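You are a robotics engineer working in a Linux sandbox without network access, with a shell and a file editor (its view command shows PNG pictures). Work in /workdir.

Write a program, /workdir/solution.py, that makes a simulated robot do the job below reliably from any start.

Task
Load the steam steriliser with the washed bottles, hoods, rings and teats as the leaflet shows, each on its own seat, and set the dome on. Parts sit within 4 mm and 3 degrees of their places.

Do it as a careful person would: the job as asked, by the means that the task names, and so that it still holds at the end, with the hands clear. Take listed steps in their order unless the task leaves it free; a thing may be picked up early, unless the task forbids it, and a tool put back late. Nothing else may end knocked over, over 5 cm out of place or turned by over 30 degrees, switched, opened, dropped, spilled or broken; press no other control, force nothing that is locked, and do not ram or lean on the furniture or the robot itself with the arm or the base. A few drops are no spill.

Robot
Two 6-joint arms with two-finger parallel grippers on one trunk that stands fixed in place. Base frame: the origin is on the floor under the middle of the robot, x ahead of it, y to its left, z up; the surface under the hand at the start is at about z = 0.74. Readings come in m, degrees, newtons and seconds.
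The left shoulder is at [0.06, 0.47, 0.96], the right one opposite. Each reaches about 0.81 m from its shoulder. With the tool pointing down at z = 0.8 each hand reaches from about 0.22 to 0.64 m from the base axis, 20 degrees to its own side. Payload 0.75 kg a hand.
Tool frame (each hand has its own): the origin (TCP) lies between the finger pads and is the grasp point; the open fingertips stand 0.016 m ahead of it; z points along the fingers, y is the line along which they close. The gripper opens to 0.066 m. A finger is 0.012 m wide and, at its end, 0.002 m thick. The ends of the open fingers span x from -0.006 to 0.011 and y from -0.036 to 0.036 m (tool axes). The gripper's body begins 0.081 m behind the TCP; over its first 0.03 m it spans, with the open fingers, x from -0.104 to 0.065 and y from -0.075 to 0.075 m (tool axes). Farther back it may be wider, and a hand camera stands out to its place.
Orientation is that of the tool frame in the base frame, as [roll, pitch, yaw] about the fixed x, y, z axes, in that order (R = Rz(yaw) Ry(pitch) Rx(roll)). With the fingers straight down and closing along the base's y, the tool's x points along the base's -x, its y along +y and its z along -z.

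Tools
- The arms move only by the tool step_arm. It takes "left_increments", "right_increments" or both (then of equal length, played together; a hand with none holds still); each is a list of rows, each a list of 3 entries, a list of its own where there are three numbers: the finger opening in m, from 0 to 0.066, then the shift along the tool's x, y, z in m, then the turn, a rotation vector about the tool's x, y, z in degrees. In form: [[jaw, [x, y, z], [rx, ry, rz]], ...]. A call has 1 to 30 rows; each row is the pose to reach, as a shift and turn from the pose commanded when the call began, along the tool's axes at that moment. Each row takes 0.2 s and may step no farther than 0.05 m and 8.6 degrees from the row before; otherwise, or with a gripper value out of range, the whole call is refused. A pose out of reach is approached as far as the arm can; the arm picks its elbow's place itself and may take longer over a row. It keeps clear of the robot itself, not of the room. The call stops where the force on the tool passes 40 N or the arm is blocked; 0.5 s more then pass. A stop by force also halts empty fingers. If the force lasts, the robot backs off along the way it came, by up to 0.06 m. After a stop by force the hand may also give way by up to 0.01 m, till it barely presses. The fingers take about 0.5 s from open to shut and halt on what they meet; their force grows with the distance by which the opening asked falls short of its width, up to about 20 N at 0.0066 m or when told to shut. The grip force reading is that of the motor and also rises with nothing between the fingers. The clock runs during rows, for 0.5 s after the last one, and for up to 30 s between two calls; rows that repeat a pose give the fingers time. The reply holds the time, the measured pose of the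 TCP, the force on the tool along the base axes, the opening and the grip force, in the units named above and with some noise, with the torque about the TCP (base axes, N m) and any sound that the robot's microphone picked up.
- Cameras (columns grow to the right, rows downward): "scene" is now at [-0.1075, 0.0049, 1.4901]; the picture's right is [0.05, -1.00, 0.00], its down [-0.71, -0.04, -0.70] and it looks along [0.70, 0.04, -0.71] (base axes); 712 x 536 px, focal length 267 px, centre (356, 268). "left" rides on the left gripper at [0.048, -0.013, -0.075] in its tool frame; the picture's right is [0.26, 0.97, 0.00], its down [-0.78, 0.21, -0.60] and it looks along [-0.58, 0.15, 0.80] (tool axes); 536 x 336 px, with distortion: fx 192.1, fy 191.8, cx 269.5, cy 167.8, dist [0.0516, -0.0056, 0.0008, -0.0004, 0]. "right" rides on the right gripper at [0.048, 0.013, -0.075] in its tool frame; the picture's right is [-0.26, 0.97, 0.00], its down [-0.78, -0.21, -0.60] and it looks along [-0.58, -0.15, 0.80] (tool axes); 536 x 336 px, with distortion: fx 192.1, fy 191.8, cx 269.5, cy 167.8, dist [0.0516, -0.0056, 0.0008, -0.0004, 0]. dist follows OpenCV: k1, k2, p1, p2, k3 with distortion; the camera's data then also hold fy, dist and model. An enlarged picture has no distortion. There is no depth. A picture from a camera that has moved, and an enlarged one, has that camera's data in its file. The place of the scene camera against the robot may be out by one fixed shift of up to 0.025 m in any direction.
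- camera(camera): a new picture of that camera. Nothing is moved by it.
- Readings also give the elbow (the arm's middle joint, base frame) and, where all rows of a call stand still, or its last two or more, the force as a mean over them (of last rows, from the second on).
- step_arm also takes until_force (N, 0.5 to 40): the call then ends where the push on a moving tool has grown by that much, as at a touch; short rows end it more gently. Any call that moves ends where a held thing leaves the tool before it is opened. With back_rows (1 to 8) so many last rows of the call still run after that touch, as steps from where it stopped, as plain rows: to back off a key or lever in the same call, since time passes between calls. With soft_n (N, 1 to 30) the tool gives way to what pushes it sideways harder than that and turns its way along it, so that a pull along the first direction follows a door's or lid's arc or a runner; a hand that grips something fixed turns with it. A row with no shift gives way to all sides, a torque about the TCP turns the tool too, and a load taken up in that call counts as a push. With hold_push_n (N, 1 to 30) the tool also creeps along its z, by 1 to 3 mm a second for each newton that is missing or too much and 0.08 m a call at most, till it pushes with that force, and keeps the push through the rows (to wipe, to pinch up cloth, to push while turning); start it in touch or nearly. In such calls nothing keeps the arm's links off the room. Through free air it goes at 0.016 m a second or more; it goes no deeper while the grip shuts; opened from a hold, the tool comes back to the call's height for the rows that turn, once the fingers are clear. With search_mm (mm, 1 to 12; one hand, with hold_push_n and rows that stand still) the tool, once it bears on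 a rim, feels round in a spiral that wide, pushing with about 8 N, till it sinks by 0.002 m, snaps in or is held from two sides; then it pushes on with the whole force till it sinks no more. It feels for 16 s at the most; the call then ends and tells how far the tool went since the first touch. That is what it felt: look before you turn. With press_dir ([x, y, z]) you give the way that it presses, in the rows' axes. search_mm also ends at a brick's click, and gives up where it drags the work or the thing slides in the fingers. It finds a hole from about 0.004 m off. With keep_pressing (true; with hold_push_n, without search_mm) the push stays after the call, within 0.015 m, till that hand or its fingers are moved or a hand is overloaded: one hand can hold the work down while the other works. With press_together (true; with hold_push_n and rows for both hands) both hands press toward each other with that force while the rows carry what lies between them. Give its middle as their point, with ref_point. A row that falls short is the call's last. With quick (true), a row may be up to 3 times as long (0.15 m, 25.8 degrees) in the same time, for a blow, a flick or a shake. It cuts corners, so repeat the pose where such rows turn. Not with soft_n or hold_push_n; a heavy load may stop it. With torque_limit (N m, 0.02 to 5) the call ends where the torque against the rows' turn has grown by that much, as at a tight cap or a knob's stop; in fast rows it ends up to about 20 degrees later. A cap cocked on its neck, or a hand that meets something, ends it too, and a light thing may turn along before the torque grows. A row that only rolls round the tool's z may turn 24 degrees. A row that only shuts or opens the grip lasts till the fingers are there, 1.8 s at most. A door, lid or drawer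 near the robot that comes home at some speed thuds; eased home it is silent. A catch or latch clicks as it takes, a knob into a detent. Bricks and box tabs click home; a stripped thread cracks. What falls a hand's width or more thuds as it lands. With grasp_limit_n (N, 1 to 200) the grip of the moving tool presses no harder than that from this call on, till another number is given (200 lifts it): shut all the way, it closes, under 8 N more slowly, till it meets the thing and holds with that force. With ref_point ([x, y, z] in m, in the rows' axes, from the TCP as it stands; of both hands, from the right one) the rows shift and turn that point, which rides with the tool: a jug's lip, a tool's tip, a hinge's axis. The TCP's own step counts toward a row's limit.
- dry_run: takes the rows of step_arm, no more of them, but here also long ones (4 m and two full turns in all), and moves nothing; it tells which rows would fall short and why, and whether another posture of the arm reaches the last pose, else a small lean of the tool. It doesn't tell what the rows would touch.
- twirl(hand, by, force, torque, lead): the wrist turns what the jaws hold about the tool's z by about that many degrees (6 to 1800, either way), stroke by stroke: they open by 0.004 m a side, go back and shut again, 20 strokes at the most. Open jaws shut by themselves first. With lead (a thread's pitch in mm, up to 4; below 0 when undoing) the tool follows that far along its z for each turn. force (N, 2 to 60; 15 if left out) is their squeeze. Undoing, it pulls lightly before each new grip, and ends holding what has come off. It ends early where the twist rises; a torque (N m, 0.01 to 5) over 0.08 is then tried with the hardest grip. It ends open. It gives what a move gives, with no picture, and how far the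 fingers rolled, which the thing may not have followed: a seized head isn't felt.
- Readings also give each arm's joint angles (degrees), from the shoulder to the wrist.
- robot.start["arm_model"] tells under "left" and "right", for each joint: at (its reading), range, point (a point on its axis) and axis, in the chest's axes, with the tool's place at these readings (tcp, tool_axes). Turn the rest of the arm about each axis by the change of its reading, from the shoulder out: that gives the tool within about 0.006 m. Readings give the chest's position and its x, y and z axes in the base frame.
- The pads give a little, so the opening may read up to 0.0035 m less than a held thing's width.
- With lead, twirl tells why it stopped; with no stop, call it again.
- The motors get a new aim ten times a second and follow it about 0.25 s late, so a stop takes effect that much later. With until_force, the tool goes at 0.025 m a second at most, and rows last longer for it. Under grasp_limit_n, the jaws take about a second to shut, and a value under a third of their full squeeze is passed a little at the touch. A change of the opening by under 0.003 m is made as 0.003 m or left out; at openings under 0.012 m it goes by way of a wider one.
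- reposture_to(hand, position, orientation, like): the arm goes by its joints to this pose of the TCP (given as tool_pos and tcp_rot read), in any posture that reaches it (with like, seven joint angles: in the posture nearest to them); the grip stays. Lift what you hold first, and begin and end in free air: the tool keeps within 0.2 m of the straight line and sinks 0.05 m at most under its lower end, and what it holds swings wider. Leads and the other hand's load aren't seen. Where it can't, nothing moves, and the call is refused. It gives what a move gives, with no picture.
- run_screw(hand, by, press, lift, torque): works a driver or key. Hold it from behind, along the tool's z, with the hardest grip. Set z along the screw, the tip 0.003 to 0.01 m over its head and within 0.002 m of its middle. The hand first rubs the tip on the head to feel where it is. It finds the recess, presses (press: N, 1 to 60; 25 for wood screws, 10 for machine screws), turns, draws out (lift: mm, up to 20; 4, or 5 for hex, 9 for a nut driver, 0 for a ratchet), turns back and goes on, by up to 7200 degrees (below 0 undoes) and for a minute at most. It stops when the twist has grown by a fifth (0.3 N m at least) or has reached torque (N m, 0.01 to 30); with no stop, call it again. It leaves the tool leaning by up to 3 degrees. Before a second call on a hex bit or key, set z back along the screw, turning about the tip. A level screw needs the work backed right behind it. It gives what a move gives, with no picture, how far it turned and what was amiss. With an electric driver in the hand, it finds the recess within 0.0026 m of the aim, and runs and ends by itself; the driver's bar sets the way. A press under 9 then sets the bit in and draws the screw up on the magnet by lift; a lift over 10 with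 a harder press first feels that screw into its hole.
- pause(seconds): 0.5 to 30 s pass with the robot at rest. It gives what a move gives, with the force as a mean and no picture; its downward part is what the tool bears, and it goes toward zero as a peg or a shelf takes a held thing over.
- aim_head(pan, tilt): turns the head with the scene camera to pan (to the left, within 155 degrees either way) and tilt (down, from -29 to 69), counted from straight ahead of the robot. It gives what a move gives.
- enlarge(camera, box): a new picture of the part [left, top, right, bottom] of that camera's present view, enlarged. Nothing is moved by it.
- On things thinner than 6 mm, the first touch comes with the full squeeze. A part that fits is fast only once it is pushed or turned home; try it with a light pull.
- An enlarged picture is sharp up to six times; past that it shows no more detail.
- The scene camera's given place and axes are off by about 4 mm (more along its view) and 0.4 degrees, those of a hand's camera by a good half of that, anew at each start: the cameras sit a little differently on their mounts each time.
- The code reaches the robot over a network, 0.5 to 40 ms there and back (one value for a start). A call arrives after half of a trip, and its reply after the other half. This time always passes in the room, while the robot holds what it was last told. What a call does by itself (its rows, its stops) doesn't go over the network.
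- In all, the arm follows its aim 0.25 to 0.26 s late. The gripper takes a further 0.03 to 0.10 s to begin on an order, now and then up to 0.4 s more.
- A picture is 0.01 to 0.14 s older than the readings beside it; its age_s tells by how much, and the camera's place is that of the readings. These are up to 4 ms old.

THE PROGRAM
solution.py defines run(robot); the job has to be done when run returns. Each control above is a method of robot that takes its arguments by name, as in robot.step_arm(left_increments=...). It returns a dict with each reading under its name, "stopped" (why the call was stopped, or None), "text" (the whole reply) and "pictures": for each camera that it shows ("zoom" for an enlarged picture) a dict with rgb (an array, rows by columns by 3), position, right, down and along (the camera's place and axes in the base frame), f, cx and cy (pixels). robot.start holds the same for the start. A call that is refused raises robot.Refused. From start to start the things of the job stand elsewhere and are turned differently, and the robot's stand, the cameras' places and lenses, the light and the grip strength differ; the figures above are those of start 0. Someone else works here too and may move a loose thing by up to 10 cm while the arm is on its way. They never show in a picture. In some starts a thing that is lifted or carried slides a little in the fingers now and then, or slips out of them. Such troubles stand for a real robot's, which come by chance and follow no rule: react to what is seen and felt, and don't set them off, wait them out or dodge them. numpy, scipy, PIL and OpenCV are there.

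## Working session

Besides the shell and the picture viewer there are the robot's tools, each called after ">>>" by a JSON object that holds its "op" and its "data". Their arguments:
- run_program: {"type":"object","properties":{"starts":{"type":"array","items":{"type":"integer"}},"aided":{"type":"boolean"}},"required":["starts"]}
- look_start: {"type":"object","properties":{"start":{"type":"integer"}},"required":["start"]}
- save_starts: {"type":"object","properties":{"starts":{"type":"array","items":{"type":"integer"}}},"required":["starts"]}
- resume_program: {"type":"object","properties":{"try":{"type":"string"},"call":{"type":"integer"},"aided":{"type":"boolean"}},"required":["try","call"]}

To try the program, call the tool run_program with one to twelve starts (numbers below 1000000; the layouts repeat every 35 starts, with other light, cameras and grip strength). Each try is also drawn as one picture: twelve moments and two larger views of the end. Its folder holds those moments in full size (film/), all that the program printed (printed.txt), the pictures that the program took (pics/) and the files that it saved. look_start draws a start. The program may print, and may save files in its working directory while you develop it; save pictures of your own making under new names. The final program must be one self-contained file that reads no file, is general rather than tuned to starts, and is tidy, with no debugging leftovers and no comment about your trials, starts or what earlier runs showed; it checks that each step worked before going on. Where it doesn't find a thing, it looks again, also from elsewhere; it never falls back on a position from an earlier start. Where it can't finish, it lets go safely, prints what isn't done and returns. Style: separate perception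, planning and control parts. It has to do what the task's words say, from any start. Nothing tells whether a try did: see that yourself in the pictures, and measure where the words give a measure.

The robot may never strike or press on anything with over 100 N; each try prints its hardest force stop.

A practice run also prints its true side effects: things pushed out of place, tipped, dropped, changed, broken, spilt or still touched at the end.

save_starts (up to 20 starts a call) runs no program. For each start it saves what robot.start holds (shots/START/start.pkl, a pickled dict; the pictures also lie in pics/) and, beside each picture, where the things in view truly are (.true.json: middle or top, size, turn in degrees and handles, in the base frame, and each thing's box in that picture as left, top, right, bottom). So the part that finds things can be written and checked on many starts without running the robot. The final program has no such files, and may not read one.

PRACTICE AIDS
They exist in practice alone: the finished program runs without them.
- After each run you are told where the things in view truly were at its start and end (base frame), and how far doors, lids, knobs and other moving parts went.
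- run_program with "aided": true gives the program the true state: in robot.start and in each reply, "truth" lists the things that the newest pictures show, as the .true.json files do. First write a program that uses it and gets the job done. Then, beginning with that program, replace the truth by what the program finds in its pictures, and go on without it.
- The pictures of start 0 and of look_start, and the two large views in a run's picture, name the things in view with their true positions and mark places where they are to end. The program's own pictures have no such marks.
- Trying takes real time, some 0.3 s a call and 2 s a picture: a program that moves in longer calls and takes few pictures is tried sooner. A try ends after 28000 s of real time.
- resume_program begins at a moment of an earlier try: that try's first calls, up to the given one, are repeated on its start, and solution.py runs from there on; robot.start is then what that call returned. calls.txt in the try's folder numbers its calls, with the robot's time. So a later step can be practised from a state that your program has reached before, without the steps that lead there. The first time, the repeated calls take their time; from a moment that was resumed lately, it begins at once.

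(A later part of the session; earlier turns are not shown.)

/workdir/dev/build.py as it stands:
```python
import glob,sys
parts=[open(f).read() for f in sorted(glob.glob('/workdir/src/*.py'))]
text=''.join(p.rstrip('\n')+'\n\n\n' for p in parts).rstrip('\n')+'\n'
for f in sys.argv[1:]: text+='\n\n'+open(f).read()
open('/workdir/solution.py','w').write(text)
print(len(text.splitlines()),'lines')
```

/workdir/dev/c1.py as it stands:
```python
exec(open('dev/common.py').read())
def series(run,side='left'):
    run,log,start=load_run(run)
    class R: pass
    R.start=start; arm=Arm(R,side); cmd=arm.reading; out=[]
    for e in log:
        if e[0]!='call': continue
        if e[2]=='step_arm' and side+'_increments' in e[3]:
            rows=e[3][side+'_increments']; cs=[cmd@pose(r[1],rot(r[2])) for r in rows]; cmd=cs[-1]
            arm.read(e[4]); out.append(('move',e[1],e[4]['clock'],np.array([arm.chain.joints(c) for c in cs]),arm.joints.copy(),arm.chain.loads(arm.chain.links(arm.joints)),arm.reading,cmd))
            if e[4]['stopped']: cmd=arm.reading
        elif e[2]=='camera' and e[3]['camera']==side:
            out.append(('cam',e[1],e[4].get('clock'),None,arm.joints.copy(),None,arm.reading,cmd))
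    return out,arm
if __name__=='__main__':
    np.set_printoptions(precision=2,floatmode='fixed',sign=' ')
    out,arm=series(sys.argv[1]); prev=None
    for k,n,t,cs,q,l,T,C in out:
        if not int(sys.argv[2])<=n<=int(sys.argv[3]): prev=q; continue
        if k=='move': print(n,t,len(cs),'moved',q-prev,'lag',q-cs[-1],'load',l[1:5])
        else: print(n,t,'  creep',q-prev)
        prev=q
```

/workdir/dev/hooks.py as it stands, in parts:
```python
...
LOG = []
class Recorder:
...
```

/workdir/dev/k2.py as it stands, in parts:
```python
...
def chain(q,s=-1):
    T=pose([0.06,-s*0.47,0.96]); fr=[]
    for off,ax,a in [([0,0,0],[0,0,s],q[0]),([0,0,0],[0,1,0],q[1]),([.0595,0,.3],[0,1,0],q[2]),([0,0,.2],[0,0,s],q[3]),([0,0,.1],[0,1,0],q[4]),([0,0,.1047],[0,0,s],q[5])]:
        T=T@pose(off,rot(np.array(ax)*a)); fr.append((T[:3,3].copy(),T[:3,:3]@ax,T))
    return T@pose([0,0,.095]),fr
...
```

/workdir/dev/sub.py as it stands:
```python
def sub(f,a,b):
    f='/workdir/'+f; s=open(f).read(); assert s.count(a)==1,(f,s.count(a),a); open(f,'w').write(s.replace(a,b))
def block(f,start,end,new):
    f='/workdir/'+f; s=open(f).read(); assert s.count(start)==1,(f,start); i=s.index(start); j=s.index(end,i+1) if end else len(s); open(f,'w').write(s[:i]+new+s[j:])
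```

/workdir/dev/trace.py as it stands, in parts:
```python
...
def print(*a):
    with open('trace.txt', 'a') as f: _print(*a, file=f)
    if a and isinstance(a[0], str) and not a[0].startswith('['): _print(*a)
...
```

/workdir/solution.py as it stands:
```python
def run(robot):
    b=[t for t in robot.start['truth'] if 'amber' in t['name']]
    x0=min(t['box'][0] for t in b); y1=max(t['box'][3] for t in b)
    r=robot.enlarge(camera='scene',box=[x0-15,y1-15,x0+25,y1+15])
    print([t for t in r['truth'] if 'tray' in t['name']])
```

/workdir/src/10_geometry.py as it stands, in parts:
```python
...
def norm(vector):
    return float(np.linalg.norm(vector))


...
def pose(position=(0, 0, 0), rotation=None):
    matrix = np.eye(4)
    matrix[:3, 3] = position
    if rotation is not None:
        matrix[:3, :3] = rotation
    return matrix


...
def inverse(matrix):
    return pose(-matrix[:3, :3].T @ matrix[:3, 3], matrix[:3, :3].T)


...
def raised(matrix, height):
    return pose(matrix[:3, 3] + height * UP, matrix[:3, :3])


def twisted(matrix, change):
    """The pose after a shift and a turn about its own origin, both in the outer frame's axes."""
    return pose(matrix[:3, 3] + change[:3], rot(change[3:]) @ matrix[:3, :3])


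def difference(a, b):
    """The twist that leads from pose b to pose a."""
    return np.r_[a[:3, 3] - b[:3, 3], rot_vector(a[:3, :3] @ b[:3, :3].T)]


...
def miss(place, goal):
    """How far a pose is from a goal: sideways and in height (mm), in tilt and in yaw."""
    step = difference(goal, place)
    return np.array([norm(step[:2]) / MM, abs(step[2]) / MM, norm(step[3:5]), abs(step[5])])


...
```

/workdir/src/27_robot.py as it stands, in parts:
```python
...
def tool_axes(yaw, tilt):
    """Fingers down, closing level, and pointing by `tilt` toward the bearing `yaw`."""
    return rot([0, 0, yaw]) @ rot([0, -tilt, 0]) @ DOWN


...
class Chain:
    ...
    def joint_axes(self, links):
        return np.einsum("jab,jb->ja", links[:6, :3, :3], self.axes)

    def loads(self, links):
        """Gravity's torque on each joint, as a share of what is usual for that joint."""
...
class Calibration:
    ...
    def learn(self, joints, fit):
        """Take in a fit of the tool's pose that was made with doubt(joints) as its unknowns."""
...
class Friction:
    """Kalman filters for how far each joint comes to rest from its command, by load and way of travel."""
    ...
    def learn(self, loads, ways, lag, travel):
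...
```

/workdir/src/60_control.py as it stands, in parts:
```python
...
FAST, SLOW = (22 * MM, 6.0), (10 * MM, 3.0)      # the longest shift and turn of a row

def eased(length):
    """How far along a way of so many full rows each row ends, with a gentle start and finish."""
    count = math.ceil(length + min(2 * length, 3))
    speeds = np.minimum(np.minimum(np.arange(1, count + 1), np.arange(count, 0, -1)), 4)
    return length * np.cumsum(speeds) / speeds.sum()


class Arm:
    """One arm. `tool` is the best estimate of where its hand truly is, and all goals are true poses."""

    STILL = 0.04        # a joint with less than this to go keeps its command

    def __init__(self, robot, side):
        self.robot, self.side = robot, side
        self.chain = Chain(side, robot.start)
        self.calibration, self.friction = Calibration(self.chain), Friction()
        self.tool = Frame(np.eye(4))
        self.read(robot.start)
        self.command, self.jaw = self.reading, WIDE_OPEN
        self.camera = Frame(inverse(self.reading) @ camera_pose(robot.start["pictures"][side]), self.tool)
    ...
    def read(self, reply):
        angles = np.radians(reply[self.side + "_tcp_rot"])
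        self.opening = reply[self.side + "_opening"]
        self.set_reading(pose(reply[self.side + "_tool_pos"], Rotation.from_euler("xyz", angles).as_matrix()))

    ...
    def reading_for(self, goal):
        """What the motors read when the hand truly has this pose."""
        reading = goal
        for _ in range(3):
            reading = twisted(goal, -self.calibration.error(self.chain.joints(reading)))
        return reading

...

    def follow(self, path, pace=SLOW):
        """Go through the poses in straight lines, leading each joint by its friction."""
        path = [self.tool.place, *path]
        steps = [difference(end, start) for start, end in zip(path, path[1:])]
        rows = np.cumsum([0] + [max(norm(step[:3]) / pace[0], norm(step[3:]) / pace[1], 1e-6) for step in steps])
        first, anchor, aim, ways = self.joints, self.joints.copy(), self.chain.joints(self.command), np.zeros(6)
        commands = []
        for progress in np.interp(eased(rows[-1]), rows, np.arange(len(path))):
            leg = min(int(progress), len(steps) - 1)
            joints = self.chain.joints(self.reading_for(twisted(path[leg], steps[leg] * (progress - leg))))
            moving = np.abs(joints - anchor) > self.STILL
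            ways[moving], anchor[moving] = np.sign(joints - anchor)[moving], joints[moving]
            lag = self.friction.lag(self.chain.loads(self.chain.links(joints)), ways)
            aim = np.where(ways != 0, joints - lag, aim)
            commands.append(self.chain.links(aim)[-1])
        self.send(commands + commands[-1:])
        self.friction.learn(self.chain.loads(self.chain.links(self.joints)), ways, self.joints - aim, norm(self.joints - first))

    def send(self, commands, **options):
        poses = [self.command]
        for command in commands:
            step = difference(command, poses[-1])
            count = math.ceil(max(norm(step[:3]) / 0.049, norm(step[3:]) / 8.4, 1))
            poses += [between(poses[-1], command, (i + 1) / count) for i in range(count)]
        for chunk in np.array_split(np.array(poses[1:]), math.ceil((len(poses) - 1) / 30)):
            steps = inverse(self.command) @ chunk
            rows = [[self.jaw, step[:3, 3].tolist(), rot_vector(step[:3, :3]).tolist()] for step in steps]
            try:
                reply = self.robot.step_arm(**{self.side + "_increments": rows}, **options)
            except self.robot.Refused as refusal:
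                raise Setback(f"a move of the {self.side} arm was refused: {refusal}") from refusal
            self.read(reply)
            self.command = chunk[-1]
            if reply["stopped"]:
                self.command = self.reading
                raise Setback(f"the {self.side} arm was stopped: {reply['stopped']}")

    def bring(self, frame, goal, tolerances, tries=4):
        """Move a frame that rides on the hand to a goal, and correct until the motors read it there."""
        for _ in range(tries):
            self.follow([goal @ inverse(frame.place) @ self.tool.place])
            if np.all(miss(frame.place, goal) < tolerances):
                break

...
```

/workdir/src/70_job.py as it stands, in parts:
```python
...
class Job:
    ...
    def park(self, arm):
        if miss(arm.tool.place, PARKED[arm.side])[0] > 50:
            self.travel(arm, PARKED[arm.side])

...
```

```bash
cd /workdir && python3 dev/c1.py 013_start0 465 517 | cut -c1-150
```

```text
465 596.2 26 moved [ 46.45  21.53 -79.94 -46.57  44.78  97.32] lag [-0.10  0.18 -0.28 -0.11  0.50 -0.03] load [ 1.30  1.19 -0.02  0.49]
466 None   creep [ 0.00  0.00  0.00  0.00  0.00  0.00]
467 597.8 4 moved [ 0.31 -0.35  0.75  0.72 -0.41 -0.17] lag [-0.09  1.72 -0.96 -0.31  0.70  0.38] load [ 1.30  1.19 -0.03  0.49]
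468 599.7 7 moved [ 0.00  0.18  3.75  0.17 -4.12 -0.49] lag [-0.09 -0.18 -0.71 -0.23  0.61 -0.00] load [ 1.29  1.19 -0.03  0.49]
469 600.6 2 moved [ 0.02  0.24 -0.20 -0.00  0.06  0.02] lag [-0.07 -0.12  0.06 -0.24  0.33 -0.44] load [ 1.30  1.19 -0.03  0.49]
470 None   creep [ 0.00  0.00  0.00  0.00  0.00  0.00]
471 602.0 3 moved [ 0.09 -0.26  1.55 -0.57 -1.61  0.85] lag [-0.12  1.52 -0.58  0.04  0.46  0.06] load [ 1.29  1.18 -0.02  0.50]
472 602.9 2 moved [ 0.29  0.08 -0.34 -0.04  0.16 -0.18] lag [ 0.13 -0.09 -0.02 -0.43  0.28  0.39] load [ 1.29  1.19 -0.02  0.50]
473 603.9 2 moved [-0.41  0.03 -0.01  0.34  0.09 -0.45] lag [ 0.14 -0.07 -0.84 -0.17  0.37  0.06] load [ 1.29  1.19 -0.03  0.50]
474 604.8 2 moved [-0.02 -0.01  0.19  0.01 -0.08 -0.02] lag [-0.22 -0.08 -0.70  0.29  0.53 -0.41] load [ 1.29  1.18 -0.03  0.50]
475 None   creep [ 0.00  0.00  0.00  0.00  0.00  0.00]
476 605.9 2 moved [ 0.15 -0.52  0.74 -0.39 -0.42  0.30] lag [-0.13  1.51 -0.59 -0.12  0.45 -0.09] load [ 1.29  1.18 -0.02  0.50]
477 606.9 2 moved [ 0.07 -0.05 -0.12  0.27  0.07 -0.25] lag [-0.07  1.46  0.10 -0.37  0.24  0.11] load [ 1.29  1.19 -0.03  0.50]
478 None   creep [ 0.00  0.00  0.00  0.00  0.00  0.00]
479 608.4 3 moved [ 0.02 -0.03 -0.07  0.07 -0.01  0.08] lag [-0.05  1.44  0.04 -0.31  0.23  0.19] load [ 1.29  1.19 -0.03  0.50]
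480 None   creep [ 0.00  0.00  0.00  0.00  0.00  0.00]
481 610.0 4 moved [ 0.03 -0.26 -2.80  0.01  3.07 -0.08] lag [-0.02  1.75 -0.09 -0.38  0.21  0.17] load [ 1.29  1.19 -0.03  0.50]
482 615.5 23 moved [-25.05 -25.54  68.66   2.48 -23.73   4.55] lag [ 0.12  0.47 -0.53  0.48  0.34 -0.40] load [ 0.72  0.77 -0.02  0.16]
483 None   creep [ 0.00  0.00  0.00  0.00  0.00  0.00]
484 617.5 7 moved [ -1.01  10.48 -10.54  -0.42   0.54  -0.78] lag [ 0.07 -0.58  0.18  0.42  0.24 -0.62] load [ 0.88  0.77 -0.02  0.15]
485 None   creep [ 0.00  0.00  0.00  0.00  0.00  0.00]
486 618.4 2 moved [ 0.14  0.10 -0.02  0.03 -0.02  0.71] lag [-0.09 -0.47 -0.59  0.49  0.13 -0.46] load [ 0.88  0.77 -0.02  0.15]
487 620.4 7 moved [-0.14  3.50  0.12 -0.01 -3.48 -0.50] lag [ 0.06 -0.40 -0.81  0.55  0.74 -0.58] load [ 0.90  0.71 -0.02  0.14]
488 None   creep [ 0.00  0.00  0.00  0.00  0.00  0.00]
489 622.2 3 moved [ 0.01 -0.01  0.31 -0.17 -0.60  0.12] lag [ 0.07 -0.40 -0.50  0.38  0.14 -0.46] load [ 0.90  0.71 -0.01  0.15]
490 623.7 5 moved [-0.01 -1.53 -0.04 -0.01  1.26  0.15] lag [ 0.06  0.79  0.15  0.37 -0.09 -0.30] load [ 0.89  0.73 -0.01  0.16]
491 None   creep [ 0.00  0.00  0.00  0.00  0.00  0.00]
492 628.0 18 moved [ 18.66  14.08 -63.83  -0.29  51.02  78.87] lag [-0.17 -0.42  0.50 -0.14 -0.12 -0.17] load [ 1.26  1.11  0.09 -0.01]
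493 None   creep [ 0.00  0.00  0.00  0.00  0.00  0.00]
494 629.3 3 moved [-0.00  0.45 -0.74  0.18  0.35 -0.68] lag [-0.18 -0.43  0.49  0.04 -0.13  0.41] load [ 1.27  1.11  0.09 -0.01]
495 631.3 7 moved [ 0.07  0.67  2.91 -0.53 -3.41 -0.62] lag [-0.10  0.00 -1.13  0.01  0.84  0.11] load [ 1.27  1.11  0.10 -0.01]
496 632.2 2 moved [ 0.01 -0.32  0.83  0.52 -0.56  0.24] lag [ 0.13  1.55 -0.73 -0.12  0.60  0.06] load [ 1.27  1.11  0.09 -0.01]
497 633.1 2 moved [-0.14 -0.05 -0.51  0.02  0.37 -0.11] lag [ 0.04  1.56 -0.06  0.32  0.29  0.25] load [ 1.27  1.11  0.09 -0.01]
498 634.1 2 moved [ 0.05 -0.08  0.34 -0.28 -0.48 -0.24] lag [-0.17  1.48 -0.90  0.13  0.51  0.03] load [ 1.27  1.11  0.10 -0.00]
499 None   creep [ 0.00  0.00  0.00  0.00  0.00  0.00]
500 635.2 2 moved [ 0.02 -0.15  0.34  0.11 -0.28 -0.00] lag [-0.16  1.63 -0.99 -0.32  0.72 -0.21] load [ 1.26  1.11  0.09 -0.00]
501 636.1 2 moved [ 0.00 -0.11  0.18  0.01 -0.16 -0.00] lag [-0.15  1.57 -0.85 -0.38  0.60 -0.30] load [ 1.26  1.11  0.09  0.00]
502 637.1 2 moved [ 0.00 -0.28 -0.36  0.30 -0.12  0.02] lag [-0.15  1.29 -0.17 -0.14 -0.07 -0.35] load [ 1.26  1.11  0.09  0.02]
503 638.2 3 moved [ 0.08  0.07  0.75 -0.44  0.22  0.16] lag [-0.07 -0.35 -0.49 -0.10  0.04 -0.25] load [ 1.26  1.11  0.10 -0.00]
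504 None   creep [ 0.00  0.00  0.00  0.00  0.00  0.00]
505 639.4 2 moved [-0.01  0.58 -0.80  0.22  0.05 -0.01] lag [ 0.13  0.06 -0.17 -0.33  0.69  0.05] load [ 1.27  1.11  0.09 -0.00]
506 640.3 2 moved [ 0.00 -0.02 -0.06  0.11 -0.01  0.00] lag [ 0.17  1.93 -1.16 -0.21  0.73  0.08] load [ 1.27  1.11  0.09  0.00]
507 641.2 2 moved [-0.26 -0.42  0.39  0.02 -0.16 -0.26] lag [-0.06  1.67 -0.92  0.15  0.61 -0.15] load [ 1.26  1.11  0.09  0.00]
508 642.2 2 moved [ 0.25  0.09 -0.11 -0.25  0.37  0.27] lag [-0.13 -0.07 -0.15 -0.03  0.36 -0.24] load [ 1.26  1.11  0.09 -0.00]
509 None   creep [ 0.00  0.00  0.00  0.00  0.00  0.00]
510 643.3 2 moved [-0.03 -0.57  0.97  0.35 -1.46 -0.08] lag [ 0.12  1.65 -0.91 -0.25  0.47 -0.02] load [ 1.26  1.11  0.09  0.02]
511 644.2 2 moved [-0.07 -0.01  0.08 -0.04  0.24 -0.07] lag [ 0.08 -0.17  0.02  0.09  0.09 -0.09] load [ 1.26  1.11  0.09  0.01]
512 None   creep [ 0.00  0.00  0.00  0.00  0.00  0.00]
513 645.6 3 moved [-0.01  0.31  0.51 -0.22 -0.67  0.26] lag [ 0.08 -0.17 -0.73 -0.05  0.51 -0.09] load [ 1.26  1.11  0.09  0.01]
514 646.5 2 moved [-0.01  0.07 -0.01  0.20 -0.03 -0.04] lag [ 0.06 -0.12  0.16 -0.24 -0.03  0.20] load [ 1.26  1.11  0.09  0.01]
515 None   creep [ 0.00  0.00  0.00  0.00  0.00  0.00]
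516 647.8 3 moved [ 0.03  0.09 -0.22  0.10  0.15  0.03] lag [ 0.09 -0.04 -0.06 -0.14  0.12  0.24] load [ 1.26  1.11  0.09  0.01]
517 None   creep [ 0.00  0.00  0.00  0.00  0.00  0.00]
```

```bash
cd /workdir && python3 - <<'E'
exec(open('/workdir/dev/sub.py').read())
f='src/60_control.py'
block(f,'    def follow(','    def send(','''    def drive(self, targets):
        """Go through rows of joint angles, leading each joint by its friction."""
        first, anchor, aim, ways = self.joints, self.joints.copy(), self.chain.joints(self.command), np.zeros(6)
        commands = []
        for joints in targets:
            moving = np.abs(joints - anchor) > self.STILL
            ways[moving], anchor[moving] = np.sign(joints - anchor)[moving], joints[moving]
            lag = self.friction.lag(self.chain.loads(self.chain.links(joints)), ways)
            aim = np.where(ways != 0, joints - lag, aim)
            commands.append(self.chain.links(aim)[-1])
        self.send(commands + commands[-1:])
        self.friction.learn(self.chain.loads(self.chain.links(self.joints)), ways, self.joints - aim, norm(self.joints - first))

    def follow(self, path, pace=SLOW):
        """Go through the poses in straight lines."""
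        path = [self.tool.place, *path]
        steps = [difference(end, start) for start, end in zip(path, path[1:])]
        rows = np.cumsum([0] + [max(norm(step[:3]) / pace[0], norm(step[3:]) / pace[1], 1e-6) for step in steps])
        shares = np.interp(eased(rows[-1]), rows, np.arange(len(path)))
        legs = np.minimum(shares.astype(int), len(steps) - 1)
        self.drive([self.chain.joints(self.reading_for(twisted(path[leg], steps[leg] * (share - leg))))
                    for leg, share in zip(legs, shares)])

    def nudge(self, frame, goal):
        """Make a short move with the joints that promise the least error, as each one that turns adds its scatter."""
        links = self.chain.links(self.joints)
        axes = self.chain.joint_axes(links)
        slopes = np.c_[np.cross(np.radians(axes), frame.position - links[:6, :3, 3]), axes].T / self.FINE[:, None]
        wanted = difference(goal, frame.place) / self.FINE
        options = []
        for chosen in itertools.product((0, 1), repeat=6):
            change = np.linalg.solve((slopes * chosen).T @ (slopes * chosen) + 0.1 * np.eye(6), (slopes * chosen).T @ wanted)
            options.append((norm(wanted - slopes @ change) ** 2 + norm(slopes * chosen * Friction.SCATTER) ** 2, change))
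        change = min(options[1:], key=lambda option: option[0])[1]
        self.drive([self.joints + share * change for share in SHARES])

''')
sub(f,'''            self.follow([goal @ inverse(frame.place) @ self.tool.place])
            if np.all''','''            if np.all(miss(frame.place, goal) < [5, 15, 3, 3]):
                self.nudge(frame, goal)
            else:
                self.follow([goal @ inverse(frame.place) @ self.tool.place])
            if np.all''')
sub(f,'''    STILL = 0.04        # a joint with less than this to go keeps its command
''','''    STILL = 0.03        # a joint with less than this to go keeps its command
    FINE = np.array([0.5 * MM, 0.5 * MM, 1.0 * MM, 0.7, 0.7, 1.0])      # errors of a pose that count as equally bad
''')
sub(f,'''

def eased''','''SHARES = (0.4, 0.8, 1.0)


def eased''')
E
cat > dev/x3.py <<'E'
def run(robot):
    global SHARES
    robot = Recorder(robot); job = Job(robot); arm = job.arms[0]; rng = np.random.default_rng(0)
    job.park(job.arms[1]); res = {}
    spots = [pose([.43, .05, 1.0], tool_axes(-40, 10)), pose([.40, .15, 1.0], tool_axes(-40, 0)), pose([.45, .0, 1.02], tool_axes(-30, 40))]
    for spot in spots:
        arm.follow([spot], FAST)
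        for rep in range(6):
            for name in ('follow', 'n1', 'n3', 'n5'):
                SHARES = {'n1': (1.,), 'n3': (.4, .8, 1.), 'n5': (.2, .5, .75, .92, 1.)}.get(name)
                go = (lambda g: arm.follow([g])) if name == 'follow' else (lambda g: arm.nudge(arm.tool, g))
                g = twisted(spot, np.r_[rng.normal(0, .002, 2), 0, 0, 0, 0])
                arm.follow([raised(g, .03)]); arm.follow([g]); m = [miss(arm.tool.place, g)]
                for i in range(2):
                    go(g); m.append(miss(arm.tool.place, g))
                g = raised(g, -.008); go(g); m.append(miss(arm.tool.place, g))
                res.setdefault(name, []).append(m)
    for name, r in res.items():
        r = np.array(r); print(name, 'rms side', np.sqrt((r[..., 0] ** 2).mean(0)).round(2), 'z', np.sqrt((r[..., 1] ** 2).mean(0)).round(2), 'tilt', np.sqrt((r[..., 2] ** 2).mean(0)).round(2), 'max side', r[..., 0].max(0).round(1))
    pickle.dump((LOG, robot.start), open('log.pkl', 'wb'))
E
python3 dev/build.py dev/hooks.py dev/x3.py
```

```text
1542 lines
```

>>> {"op": "run_program", "data": {"starts": [0]}}

```text
start 0: the program ran to its end; ended at 593 s after 364 calls; force stops 0; side effects: none; picture: runs/015_start0/film.png
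truly, at the start (base frame, m): steam steriliser middle [0.476, 0.05, 0.832], turned -90.0 degrees; purple washed hood middle [0.512, 0.467, 0.767], turned -86.0 degrees; purple washed ring middle [0.438, 0.462, 0.754], turned -86.0 degrees; purple washed bottle middle [0.599, 0.399, 0.79], turned 94.0 degrees; amber teat middle [0.37, 0.457, 0.765], turned -86.0 degrees; purple washed hood middle [0.517, 0.393, 0.767], turned -86.0 degrees; purple washed ring middle [0.443, 0.388, 0.754], turned -86.0 degrees; amber teat middle [0.375, 0.384, 0.765], turned -86.0 degrees; purple washed bottle middle [0.594, 0.473, 0.79], turned 94.0 degrees; purple washed bottle middle [0.604, 0.325, 0.79], turned 94.0 degrees; purple washed hood middle [0.522, 0.32, 0.767], turned -86.0 degrees; purple washed ring middle [0.448, 0.314, 0.754], turned -86.0 degrees; upper rack middle [0.396, -0.185, 0.762], turned -90.0 degrees; amber teat middle [0.38, 0.31, 0.765], turned -86.0 degrees; purple washed bottle middle [0.609, 0.251, 0.79], turned 94.0 degrees; purple washed hood middle [0.527, 0.246, 0.767], turned -86.0 degrees
truly, at the end (base frame, m): steam steriliser middle [0.476, 0.05, 0.832], turned -90.0 degrees; purple washed hood middle [0.512, 0.467, 0.767], turned -86.0 degrees; purple washed ring middle [0.438, 0.462, 0.754], turned -86.0 degrees; purple washed bottle middle [0.599, 0.399, 0.79], turned 94.0 degrees; amber teat middle [0.37, 0.457, 0.765], turned -86.0 degrees; purple washed hood middle [0.517, 0.393, 0.767], turned -86.0 degrees; purple washed ring middle [0.443, 0.388, 0.754], turned -86.0 degrees; amber teat middle [0.375, 0.384, 0.765], turned -86.0 degrees; purple washed bottle middle [0.594, 0.473, 0.79], turned 94.0 degrees; purple washed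 bottle middle [0.604, 0.325, 0.79], turned 94.0 degrees; purple washed hood middle [0.522, 0.32, 0.767], turned -86.0 degrees; purple washed ring middle [0.448, 0.314, 0.754], turned -86.0 degrees; upper rack middle [0.396, -0.185, 0.762], turned -90.0 degrees; amber teat middle [0.38, 0.31, 0.765], turned -86.0 degrees; purple washed bottle middle [0.609, 0.251, 0.79], turned 94.0 degrees; purple washed hood middle [0.527, 0.246, 0.767], turned -86.0 degrees
follow rms side [0.92 0.89 0.66 0.79] z [1.94 1.56 1.29 1.06] tilt [0.28 0.22 0.25 0.19] max side [2.4 1.9 1.1 1.4]
n1 rms side [0.76 0.83 0.95 0.8 ] z [1.38 1.45 1.25 1.82] tilt [0.2  0.29 0.36 0.71] max side [1.4 1.9 2.2 1.7]
n3 rms side [1.   0.77 0.82 1.16] z [1.53 2.01 1.52 1.68] tilt [0.28 0.34 0.43 0.72] max side [2.1 1.2 1.9 2. ]
n5 rms side [1.05 1.23 1.05 1.32] z [1.49 2.5  2.05 2.54] tilt [0.22 0.44 0.58 0.66] max side [1.6 2.5 2.2 2.6]
```

```bash
cd /workdir && python3 dev/c1.py 015_start0 23 62 | cut -c1-122 | sed 's/ load.*//'
```

```text
23 43.2 8 moved [  0.90   2.39 -11.68  -0.49   9.67   0.52] lag [-0.07  0.39 -0.71 -0.11  0.69 -0.04]
24 45.4 8 moved [-0.20 -2.44 10.53  0.56 -8.48  0.13] lag [ 0.16  1.71 -0.88 -0.23  0.45 -0.08]
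25 46.3 2 moved [ 0.06  0.53 -0.63 -0.27  0.96  0.07] lag [-0.19  0.17 -0.32  0.07  0.35 -0.01]
26 47.2 2 moved [ 0.18  0.16 -0.02 -0.29 -0.19 -0.10] lag [-0.05  0.33 -1.12 -0.22  0.65  0.17]
27 48.6 4 moved [-0.08 -0.32  1.61  0.26 -1.33  0.24] lag [ 0.24  1.95 -1.52 -0.31  1.01  0.04]
28 50.7 8 moved [-0.28  1.54 -9.69  0.17  8.22 -0.50] lag [ 0.19  0.44 -0.73 -0.20  0.50  0.29]
29 52.7 7 moved [ 0.18 -2.09  9.31 -0.52 -7.33  0.20] lag [ 0.02  1.93 -1.33 -0.30  0.85  0.08]
30 53.6 2 moved [ 0.00 -0.04  0.05 -0.00 -0.01  0.00] lag [ 0.02  1.89 -1.28 -0.30  0.84 -0.09]
31 54.5 2 moved [ 0.00  0.00 -0.02  0.00  0.02 -0.00] lag [ 0.02  1.90 -1.31 -0.30  0.86 -0.16]
32 55.5 2 moved [-0.06  0.93  0.12  0.19 -0.26  0.25] lag [-0.04  0.40 -1.19 -0.11  0.60 -0.03]
33 57.6 8 moved [ 0.18  0.27 -8.18  0.40  7.24 -0.25] lag [-0.08  0.39 -0.87 -0.20  0.77  0.16]
34 59.8 8 moved [-0.08 -1.64  9.09  0.11 -7.56  0.01] lag [-0.20  1.98 -1.36  0.27  0.85 -0.33]
35 61.1 4 moved [ 0.00 -0.04  0.03 -0.00  0.01  0.00] lag [-0.20  1.94 -1.33  0.27  0.86 -0.29]
36 62.5 4 moved [ 0.01 -0.12  0.18 -0.02 -0.16  0.02] lag [-0.19  1.82 -1.15  0.25  0.69 -0.30]
37 63.8 4 moved [ 0.14  0.78  0.44 -0.45 -0.03  0.31] lag [-0.05  0.40 -0.71 -0.20  0.66  0.01]
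38 66.1 9 moved [ -0.05   1.92 -11.09   0.04   8.14  -0.33] lag [ 0.23  0.45 -0.82 -0.21  0.65  0.10]
39 68.1 7 moved [-0.22 -1.92  9.23  0.10 -7.32  0.20] lag [ 0.07  1.97 -1.31 -0.20  0.86 -0.18]
40 69.9 6 moved [ 0.16 -0.31  0.62 -0.03 -0.31  0.16] lag [-0.18  1.66 -0.69 -0.22  0.55 -0.02]
41 71.7 6 moved [ 0.03 -0.06  0.02  0.14 -0.29  0.02] lag [-0.15  1.60 -0.67 -0.08  0.92 -0.00]
42 73.4 6 moved [-0.02  0.21  0.18 -0.03 -0.79 -0.20] lag [ 0.19 -0.20 -0.49 -0.11  0.13  0.15]
43 75.6 8 moved [-0.18  1.93 -8.99 -0.21  7.79 -0.57] lag [ 0.19 -0.20  0.44 -0.06 -0.33 -0.01]
44 77.5 7 moved [-0.03 -1.40  7.38 -0.05 -5.96  0.46] lag [ 0.16  1.84 -1.18 -0.49  0.76 -0.16]
45 78.5 2 moved [ 0.00  0.07 -0.20  0.30  0.18  0.08] lag [ 0.16  2.06 -1.73 -0.35  1.15  0.26]
46 79.4 2 moved [-0.04 -0.47  1.17 -0.01 -0.80 -0.02] lag [ 0.12  1.73 -0.91 -0.01  0.60  0.35]
47 80.7 4 moved [ 0.02 -0.03  1.17 -0.04 -1.03 -0.24] lag [-0.16  1.85 -1.46 -0.00  1.13  0.14]
48 82.9 8 moved [-0.37  1.77 -9.83  0.02  8.15 -0.78] lag [ 0.13  0.06  0.08  0.01  0.09 -0.12]
49 84.8 7 moved [ 0.01 -1.79  8.70 -0.12 -7.09  0.70] lag [-0.20  1.89 -1.10 -0.11  0.79 -0.14]
50 85.8 2 moved [ 0.17 -0.03  0.02  0.01  0.01 -0.03] lag [-0.10  1.86 -1.09 -0.10  0.80 -0.17]
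51 86.7 2 moved [-0.02  0.01 -0.05 -0.03  0.05  0.18] lag [ 0.24  1.87 -1.14 -0.13  0.85  0.01]
52 87.6 2 moved [-0.08  0.47  0.67  0.01 -0.54 -0.05] lag [ 0.19 -0.24 -0.46 -0.12  0.31 -0.04]
53 89.8 8 moved [ -0.03   1.60 -10.07  -0.01   8.37  -0.28] lag [ 0.16  0.65 -1.25 -0.51  1.12  0.22]
54 91.7 7 moved [ 0.00 -2.85 10.85  0.47 -8.88  0.20] lag [-0.16  1.80 -1.03 -0.17  0.61  0.05]
55 93.1 4 moved [-0.19  0.01  0.01  0.03 -0.02 -0.19] lag [ 0.08  1.81 -1.02 -0.14  0.59  0.39]
56 94.4 4 moved [-0.00 -0.20  0.35  0.06 -0.26 -0.40] lag [-0.28  1.61 -0.67 -0.08  0.32 -0.01]
57 95.8 4 moved [ 0.08  0.71  0.11  0.02  0.39 -0.20] lag [-0.23  0.16 -0.55 -0.07  0.71 -0.35]
58 97.9 8 moved [  0.41   2.20 -11.07  -0.34   8.21   0.60] lag [-0.20  0.52 -1.00  0.20  0.69 -0.25]
59 99.9 7 moved [ 0.00 -2.44  9.54 -0.35 -7.25  0.31] lag [ 0.15  1.71 -1.26 -0.05  0.99 -0.18]
60 101.6 6 moved [-0.02  0.49  0.31 -0.12 -0.27  0.01] lag [ 0.13  0.47 -0.96 -0.16  0.99 -0.17]
61 103.3 6 moved [ 0.11 -0.56  0.42  0.05 -0.68  0.11] lag [-0.19  1.72 -0.53 -0.11  0.60 -0.06]
62 105.1 6 moved [ 0.04  0.21  0.38 -0.03 -0.58  0.16] lag [-0.14 -0.18 -0.16 -0.14  0.01  0.10]
```

```bash
cd /workdir && wc -l src/*.py && cat src/00_head.py src/10_geometry.py src/20_outline.py
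```

```text
   16 src/00_head.py
  117 src/10_geometry.py
  158 src/20_outline.py
  160 src/25_things.py
  201 src/27_robot.py
  209 src/30_fitting.py
  158 src/40_seeing.py
  162 src/50_planning.py
  152 src/60_control.py
  140 src/70_job.py
 1473 total
"""Load the steam steriliser as its leaflet shows: hoods, bottles, upper rack, rings, teats, dome.

Perception fits the edges of known shapes to the pictures; planning chooses grips and routes by
reach and clearance; control makes up for the joints' friction and for the error of their readings.
Poses are 4 x 4 matrices, lengths are in m (shapes in mm) and angles in degrees.
"""
import functools
import itertools
import math
from collections import namedtuple

import cv2
import numpy as np
from scipy.spatial.transform import Rotation


# =====================================================================================
# Geometry
# =====================================================================================

MM = 0.001
UP = np.array([0.0, 0.0, 1.0])


def norm(vector):
    return float(np.linalg.norm(vector))


def wrap(angle, period=360.0):
    return (angle + period / 2) % period - period / 2


def polar(radius, angle, height=0.0):
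    return np.array([radius * math.cos(math.radians(angle)), radius * math.sin(math.radians(angle)), height])


def bearing(vector):
    return math.degrees(math.atan2(vector[1], vector[0]))


def rot(vector):
    """Rotation matrix of a rotation vector."""
    return cv2.Rodrigues(np.radians(np.asarray(vector, float)))[0]


def rot_vector(matrix):
    return np.degrees(Rotation.from_matrix(matrix).as_rotvec())


def pose(position=(0, 0, 0), rotation=None):
    matrix = np.eye(4)
    matrix[:3, 3] = position
    if rotation is not None:
        matrix[:3, :3] = rotation
    return matrix


def upright(position, yaw=0.0):
    return pose(position, rot([0, 0, yaw]))


def inverse(matrix):
    return pose(-matrix[:3, :3].T @ matrix[:3, 3], matrix[:3, :3].T)


def apply(matrix, points):
    return np.asarray(points) @ matrix[:3, :3].T + matrix[:3, 3]


def raised(matrix, height):
    return pose(matrix[:3, 3] + height * UP, matrix[:3, :3])


def twisted(matrix, change):
    """The pose after a shift and a turn about its own origin, both in the outer frame's axes."""
    return pose(matrix[:3, 3] + change[:3], rot(change[3:]) @ matrix[:3, :3])


def difference(a, b):
    """The twist that leads from pose b to pose a."""
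    return np.r_[a[:3, 3] - b[:3, 3], rot_vector(a[:3, :3] @ b[:3, :3].T)]


def between(start, end, share):
    return twisted(start, difference(end, start) * share)


def miss(place, goal):
    """How far a pose is from a goal: sideways and in height (mm), in tilt and in yaw."""
    step = difference(goal, place)
    return np.array([norm(step[:2]) / MM, abs(step[2]) / MM, norm(step[3:5]), abs(step[5])])


def doubt(shift=0.0, height=0.0, tilt=0.0, yaw=0.0):
    """Columns of the twists by which a pose may be off, at one standard deviation (mm, degrees)."""
    spreads = np.array([shift * MM, shift * MM, height * MM, tilt, tilt, yaw])
    return np.diag(spreads)[:, spreads > 0]


def about(point, twists):
    """The same twists, turning about a point that lies so far from the origin."""
    return np.r_[twists[:3] + np.cross(point, np.radians(twists[3:]), axis=0), twists[3:]]


def tilt_of(matrix):
    return math.degrees(math.acos(np.clip(matrix[2, 2], -1, 1)))


def levelled(matrix):
    """The pose turned by the least angle that makes its z axis point up."""
    axis = np.cross(matrix[:3, 2], UP)
    return twisted(matrix, np.r_[0, 0, 0, axis / max(norm(axis), 1e-9) * tilt_of(matrix)])


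class Frame:
    """A pose that may ride on another frame."""

    def __init__(self, local, parent=None):
        self.local, self.parent = local, parent

    @property
    def place(self):
        return self.local if self.parent is None else self.parent.place @ self.local

    @property
    def position(self):
        return self.place[:3, 3]

    def attach(self, parent):
        self.local = self.place if parent is None else inverse(parent.place) @ self.place
        self.parent = parent


# =====================================================================================
# Shapes: the edges that a thing shows to a camera, and what it hides
# =====================================================================================

# An edge is told by a contrast: weights of log red, green and blue, and the step that counts as sure.
GREEN, PURPLE, LILAC, AMBER, SLATE, WHITE, DARK, BRIGHT, LINE = range(9)
CONTRASTS = np.array([
    [-1.0, 1.0, 0.0, 0.12],
    [0.0, -1.0, 1.0, 0.16],
    [0.0, -1.0, 1.0, 0.08],
    [1.0, 0.0, -1.0, 0.35],
    [-1.0, 0.0, 1.0, 0.30],
    [1.0, -1.0, 0.0, 0.16],
    [-0.33, -0.34, -0.33, 0.35],
    [0.33, 0.34, 0.33, 0.25],
    [0.33, 0.34, 0.33, 0.10],
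])
Edges = namedtuple("Edges", "points tangents outward kinds facing")


def revolve(radial, axial, angles):
    return np.stack(np.broadcast_arrays(radial * np.cos(angles), radial * np.sin(angles), axial), -1)


def spread(length, spacing):
    count = max(1, int(length / spacing + 0.5))
    return (np.arange(count) + 0.5) / count


class Circle:
    """A circular edge round a vertical axis; `outward` is (radial, axial) and points off the colour."""

    def __init__(self, radius, height, kind, outward=(1, 0), centre=(0, 0), spacing=3, face=(0, 1)):
        angles = 2 * np.pi * spread(2 * np.pi * radius, spacing)
        self.points = (revolve(radius, height, angles) + [*centre, 0]) * MM
        self.tangents = revolve(1.0, 0.0, angles + np.pi / 2)
        self.outward = revolve(*outward, angles)
        self.face = revolve(*face, angles)
        self.kinds = np.full(len(angles), kind)

    def edges(self, eye):
        facing = np.sum(self.face * (eye - self.points), 1) > 0
        return Edges(self.points, self.tangents, self.outward, self.kinds, facing)


class Lathe:
    """Outline of a turned shape. The profile (radius, height in mm) runs outward, up and inward."""

    def __init__(self, profile, kind, centre=(0, 0), spacing=3):
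        self.profile = np.array(profile, float) * MM
        self.centre = np.array([*centre, 0.0]) * MM
        self.kind = kind
        steps = np.diff(self.profile, axis=0)
        lengths = np.linalg.norm(steps, axis=1)
        normals = np.c_[steps[:, 1], -steps[:, 0]] / lengths[:, None]
        corners = []
        for i in range(1, len(steps)):
            if steps[i - 1, 0] * steps[i, 1] > steps[i - 1, 1] * steps[i, 0]:
                angles = 2 * np.pi * spread(2 * np.pi * self.profile[i, 0], spacing * MM)
                corners.append([revolve(*self.profile[i], angles), revolve(1.0, 0.0, angles + np.pi / 2),
                                revolve(*normals[i - 1], angles), revolve(*normals[i], angles)])
        self.corners = [np.concatenate(column) for column in zip(*corners)]
        self.walls = np.array([[*(self.profile[i] + share * steps[i]), *normals[i], side]
                               for i in np.flatnonzero(normals[:, 0] > 0.05)
                               for share in spread(lengths[i], spacing * MM) for side in (-1, 1)])

    def edges(self, eye):
        eye = eye - self.centre
        points, tangents, before, after = self.corners
        grazed = (np.sum(before * (eye - points), 1) > 0) != (np.sum(after * (eye - points), 1) > 0)
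        radius, height, radial, axial, side = self.walls.T
        cosine = (radial * radius - axial * (eye[2] - height)) / (radial * max(math.hypot(*eye[:2]), 1e-6))
        angles = math.atan2(eye[1], eye[0]) + side * np.arccos(np.clip(cosine, -1, 1))
        points = np.r_[points, revolve(radius, height, angles)] + self.centre
        return Edges(points, np.r_[tangents, revolve(-axial, radial, angles)],
                     np.r_[before + after, revolve(radial, axial, angles)],
                     np.full(len(points), self.kind), np.r_[grazed, np.abs(cosine) < 0.95])


class Block:
    """Outline of a square shape. The profile is (half width, height) in mm, from the bottom up."""

    def __init__(self, profile, kind, spacing=2):
        self.kind = kind
        profile = np.array([(0, profile[0][1]), *profile, (0, profile[-1][1])], float)
        steps = np.diff(profile, axis=0)
        normals = np.c_[steps[:, 1], -steps[:, 0]] / np.linalg.norm(steps, axis=1, keepdims=True)
        rows = []
        for side in np.arange(4) * np.pi / 2:
            def corner(level, turn):
                return revolve(profile[level, 0] * math.sqrt(2), profile[level, 1], side + turn * np.pi / 4)

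            for i in range(1, len(profile) - 1):
                face = revolve(*normals[i], side)
                rows.append([corner(i, -1), corner(i, 1), revolve(*normals[i - 1], side), face])
                if i < len(profile) - 2:
                    rows.append([corner(i, 1), corner(i + 1, 1), face, revolve(*normals[i], side + np.pi / 2)])
        self.samples = np.array([[(start + share * (end - start)) * MM, (end - start) / norm(end - start), one, other]
                                 for start, end, one, other in rows for share in spread(norm(end - start), spacing)])

    def edges(self, eye):
        points, tangents, one, other = np.moveaxis(self.samples, 1, 0)
        grazed = (np.sum(one * (eye - points), 1) > 0) != (np.sum(other * (eye - points), 1) > 0)
        return Edges(points, tangents, one + other, np.full(len(points), self.kind), grazed)


class Wire:
    """Straight edges, each given as (start, end, outward) in mm."""

    def __init__(self, segments, kind, spacing=1.5):
        self.kind = kind
        self.samples = np.array([[(start + share * (end - start)) * MM, (end - start) / norm(end - start), outward]
                                 for start, end, outward in np.array(segments, float)
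                                 for share in spread(norm(end - start), spacing)])

    def edges(self, eye):
        points, tangents, outward = np.moveaxis(self.samples, 1, 0)
        return Edges(points, tangents, outward, np.full(len(points), self.kind), np.ones(len(points), bool))


def solid(profile, centre=(0, 0), hollow=False):
    """Rows (x, y, z0, z1, r0, r1, hollow) of the cone frusta under a profile."""
    return [[*centre, z0, z1, r0, r1, hollow] for (r0, z0), (r1, z1) in zip(profile, profile[1:]) if z1 > z0]


def hidden_by(frusta, points, eye):
    """Which of the points cannot be seen from the eye for the frusta."""
    x, y, z0, z1, r0, r1, hollow = frusta.T[:, None, :]
    ray = eye - points
    rise = np.where(np.abs(ray[:, 2:]) < 1e-9, 1e-9, ray[:, 2:])
    skin = 1.5 * MM / np.linalg.norm(ray, axis=1, keepdims=True)
    enter, leave = np.sort([(z0 - points[:, 2:]) / rise, (z1 - points[:, 2:]) / rise], axis=0)
    enter, leave = np.maximum(enter, skin), np.minimum(leave, 1.0)
    slope = (r1 - r0) / (z1 - z0)
    radius = r0 + slope * (points[:, 2:] - z0) - 0.4 * MM * (1 - hollow)
    dx, dy = points[:, :1] - x, points[:, 1:2] - y
    a = ray[:, :1] ** 2 + ray[:, 1:2] ** 2 - (slope * rise) ** 2
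    b = dx * ray[:, :1] + dy * ray[:, 1:2] - radius * slope * rise
    nearest = np.clip(-b / np.where(a > 1e-12, a, 1e-12), enter, leave)
    depth = np.array([(a * t + 2 * b) * t + dx**2 + dy**2 - radius**2 for t in (enter, nearest, leave)])
    return ((enter < leave) & (depth.min(0) < 0) & ((hollow == 0) | (depth.max(0) > 0))).any(1)


class Shape:
    """What a thing looks like. Opaque frusta hide all edges, clear ones those of other things."""

    def __init__(self, features, opaque=(), clear=()):
        self.features = features
        self.opaque, self.body = (np.array(rows, float).reshape(-1, 7) * ([MM] * 6 + [1])
                                  for rows in (opaque, [*opaque, *clear]))
        points = np.r_[self.edges(np.array([1.0, 0.0, 1.0])).points, self.body[:, [4, 1, 2]], self.body[:, [5, 1, 3]]]
        self.middle = (points[:, 2].min() + points[:, 2].max()) / 2 * UP
        self.radius = np.linalg.norm(points - self.middle, axis=1).max()

    def edges(self, eye):
        return Edges(*(np.concatenate(column) for column in zip(*(each.edges(eye) for each in self.features))))
```

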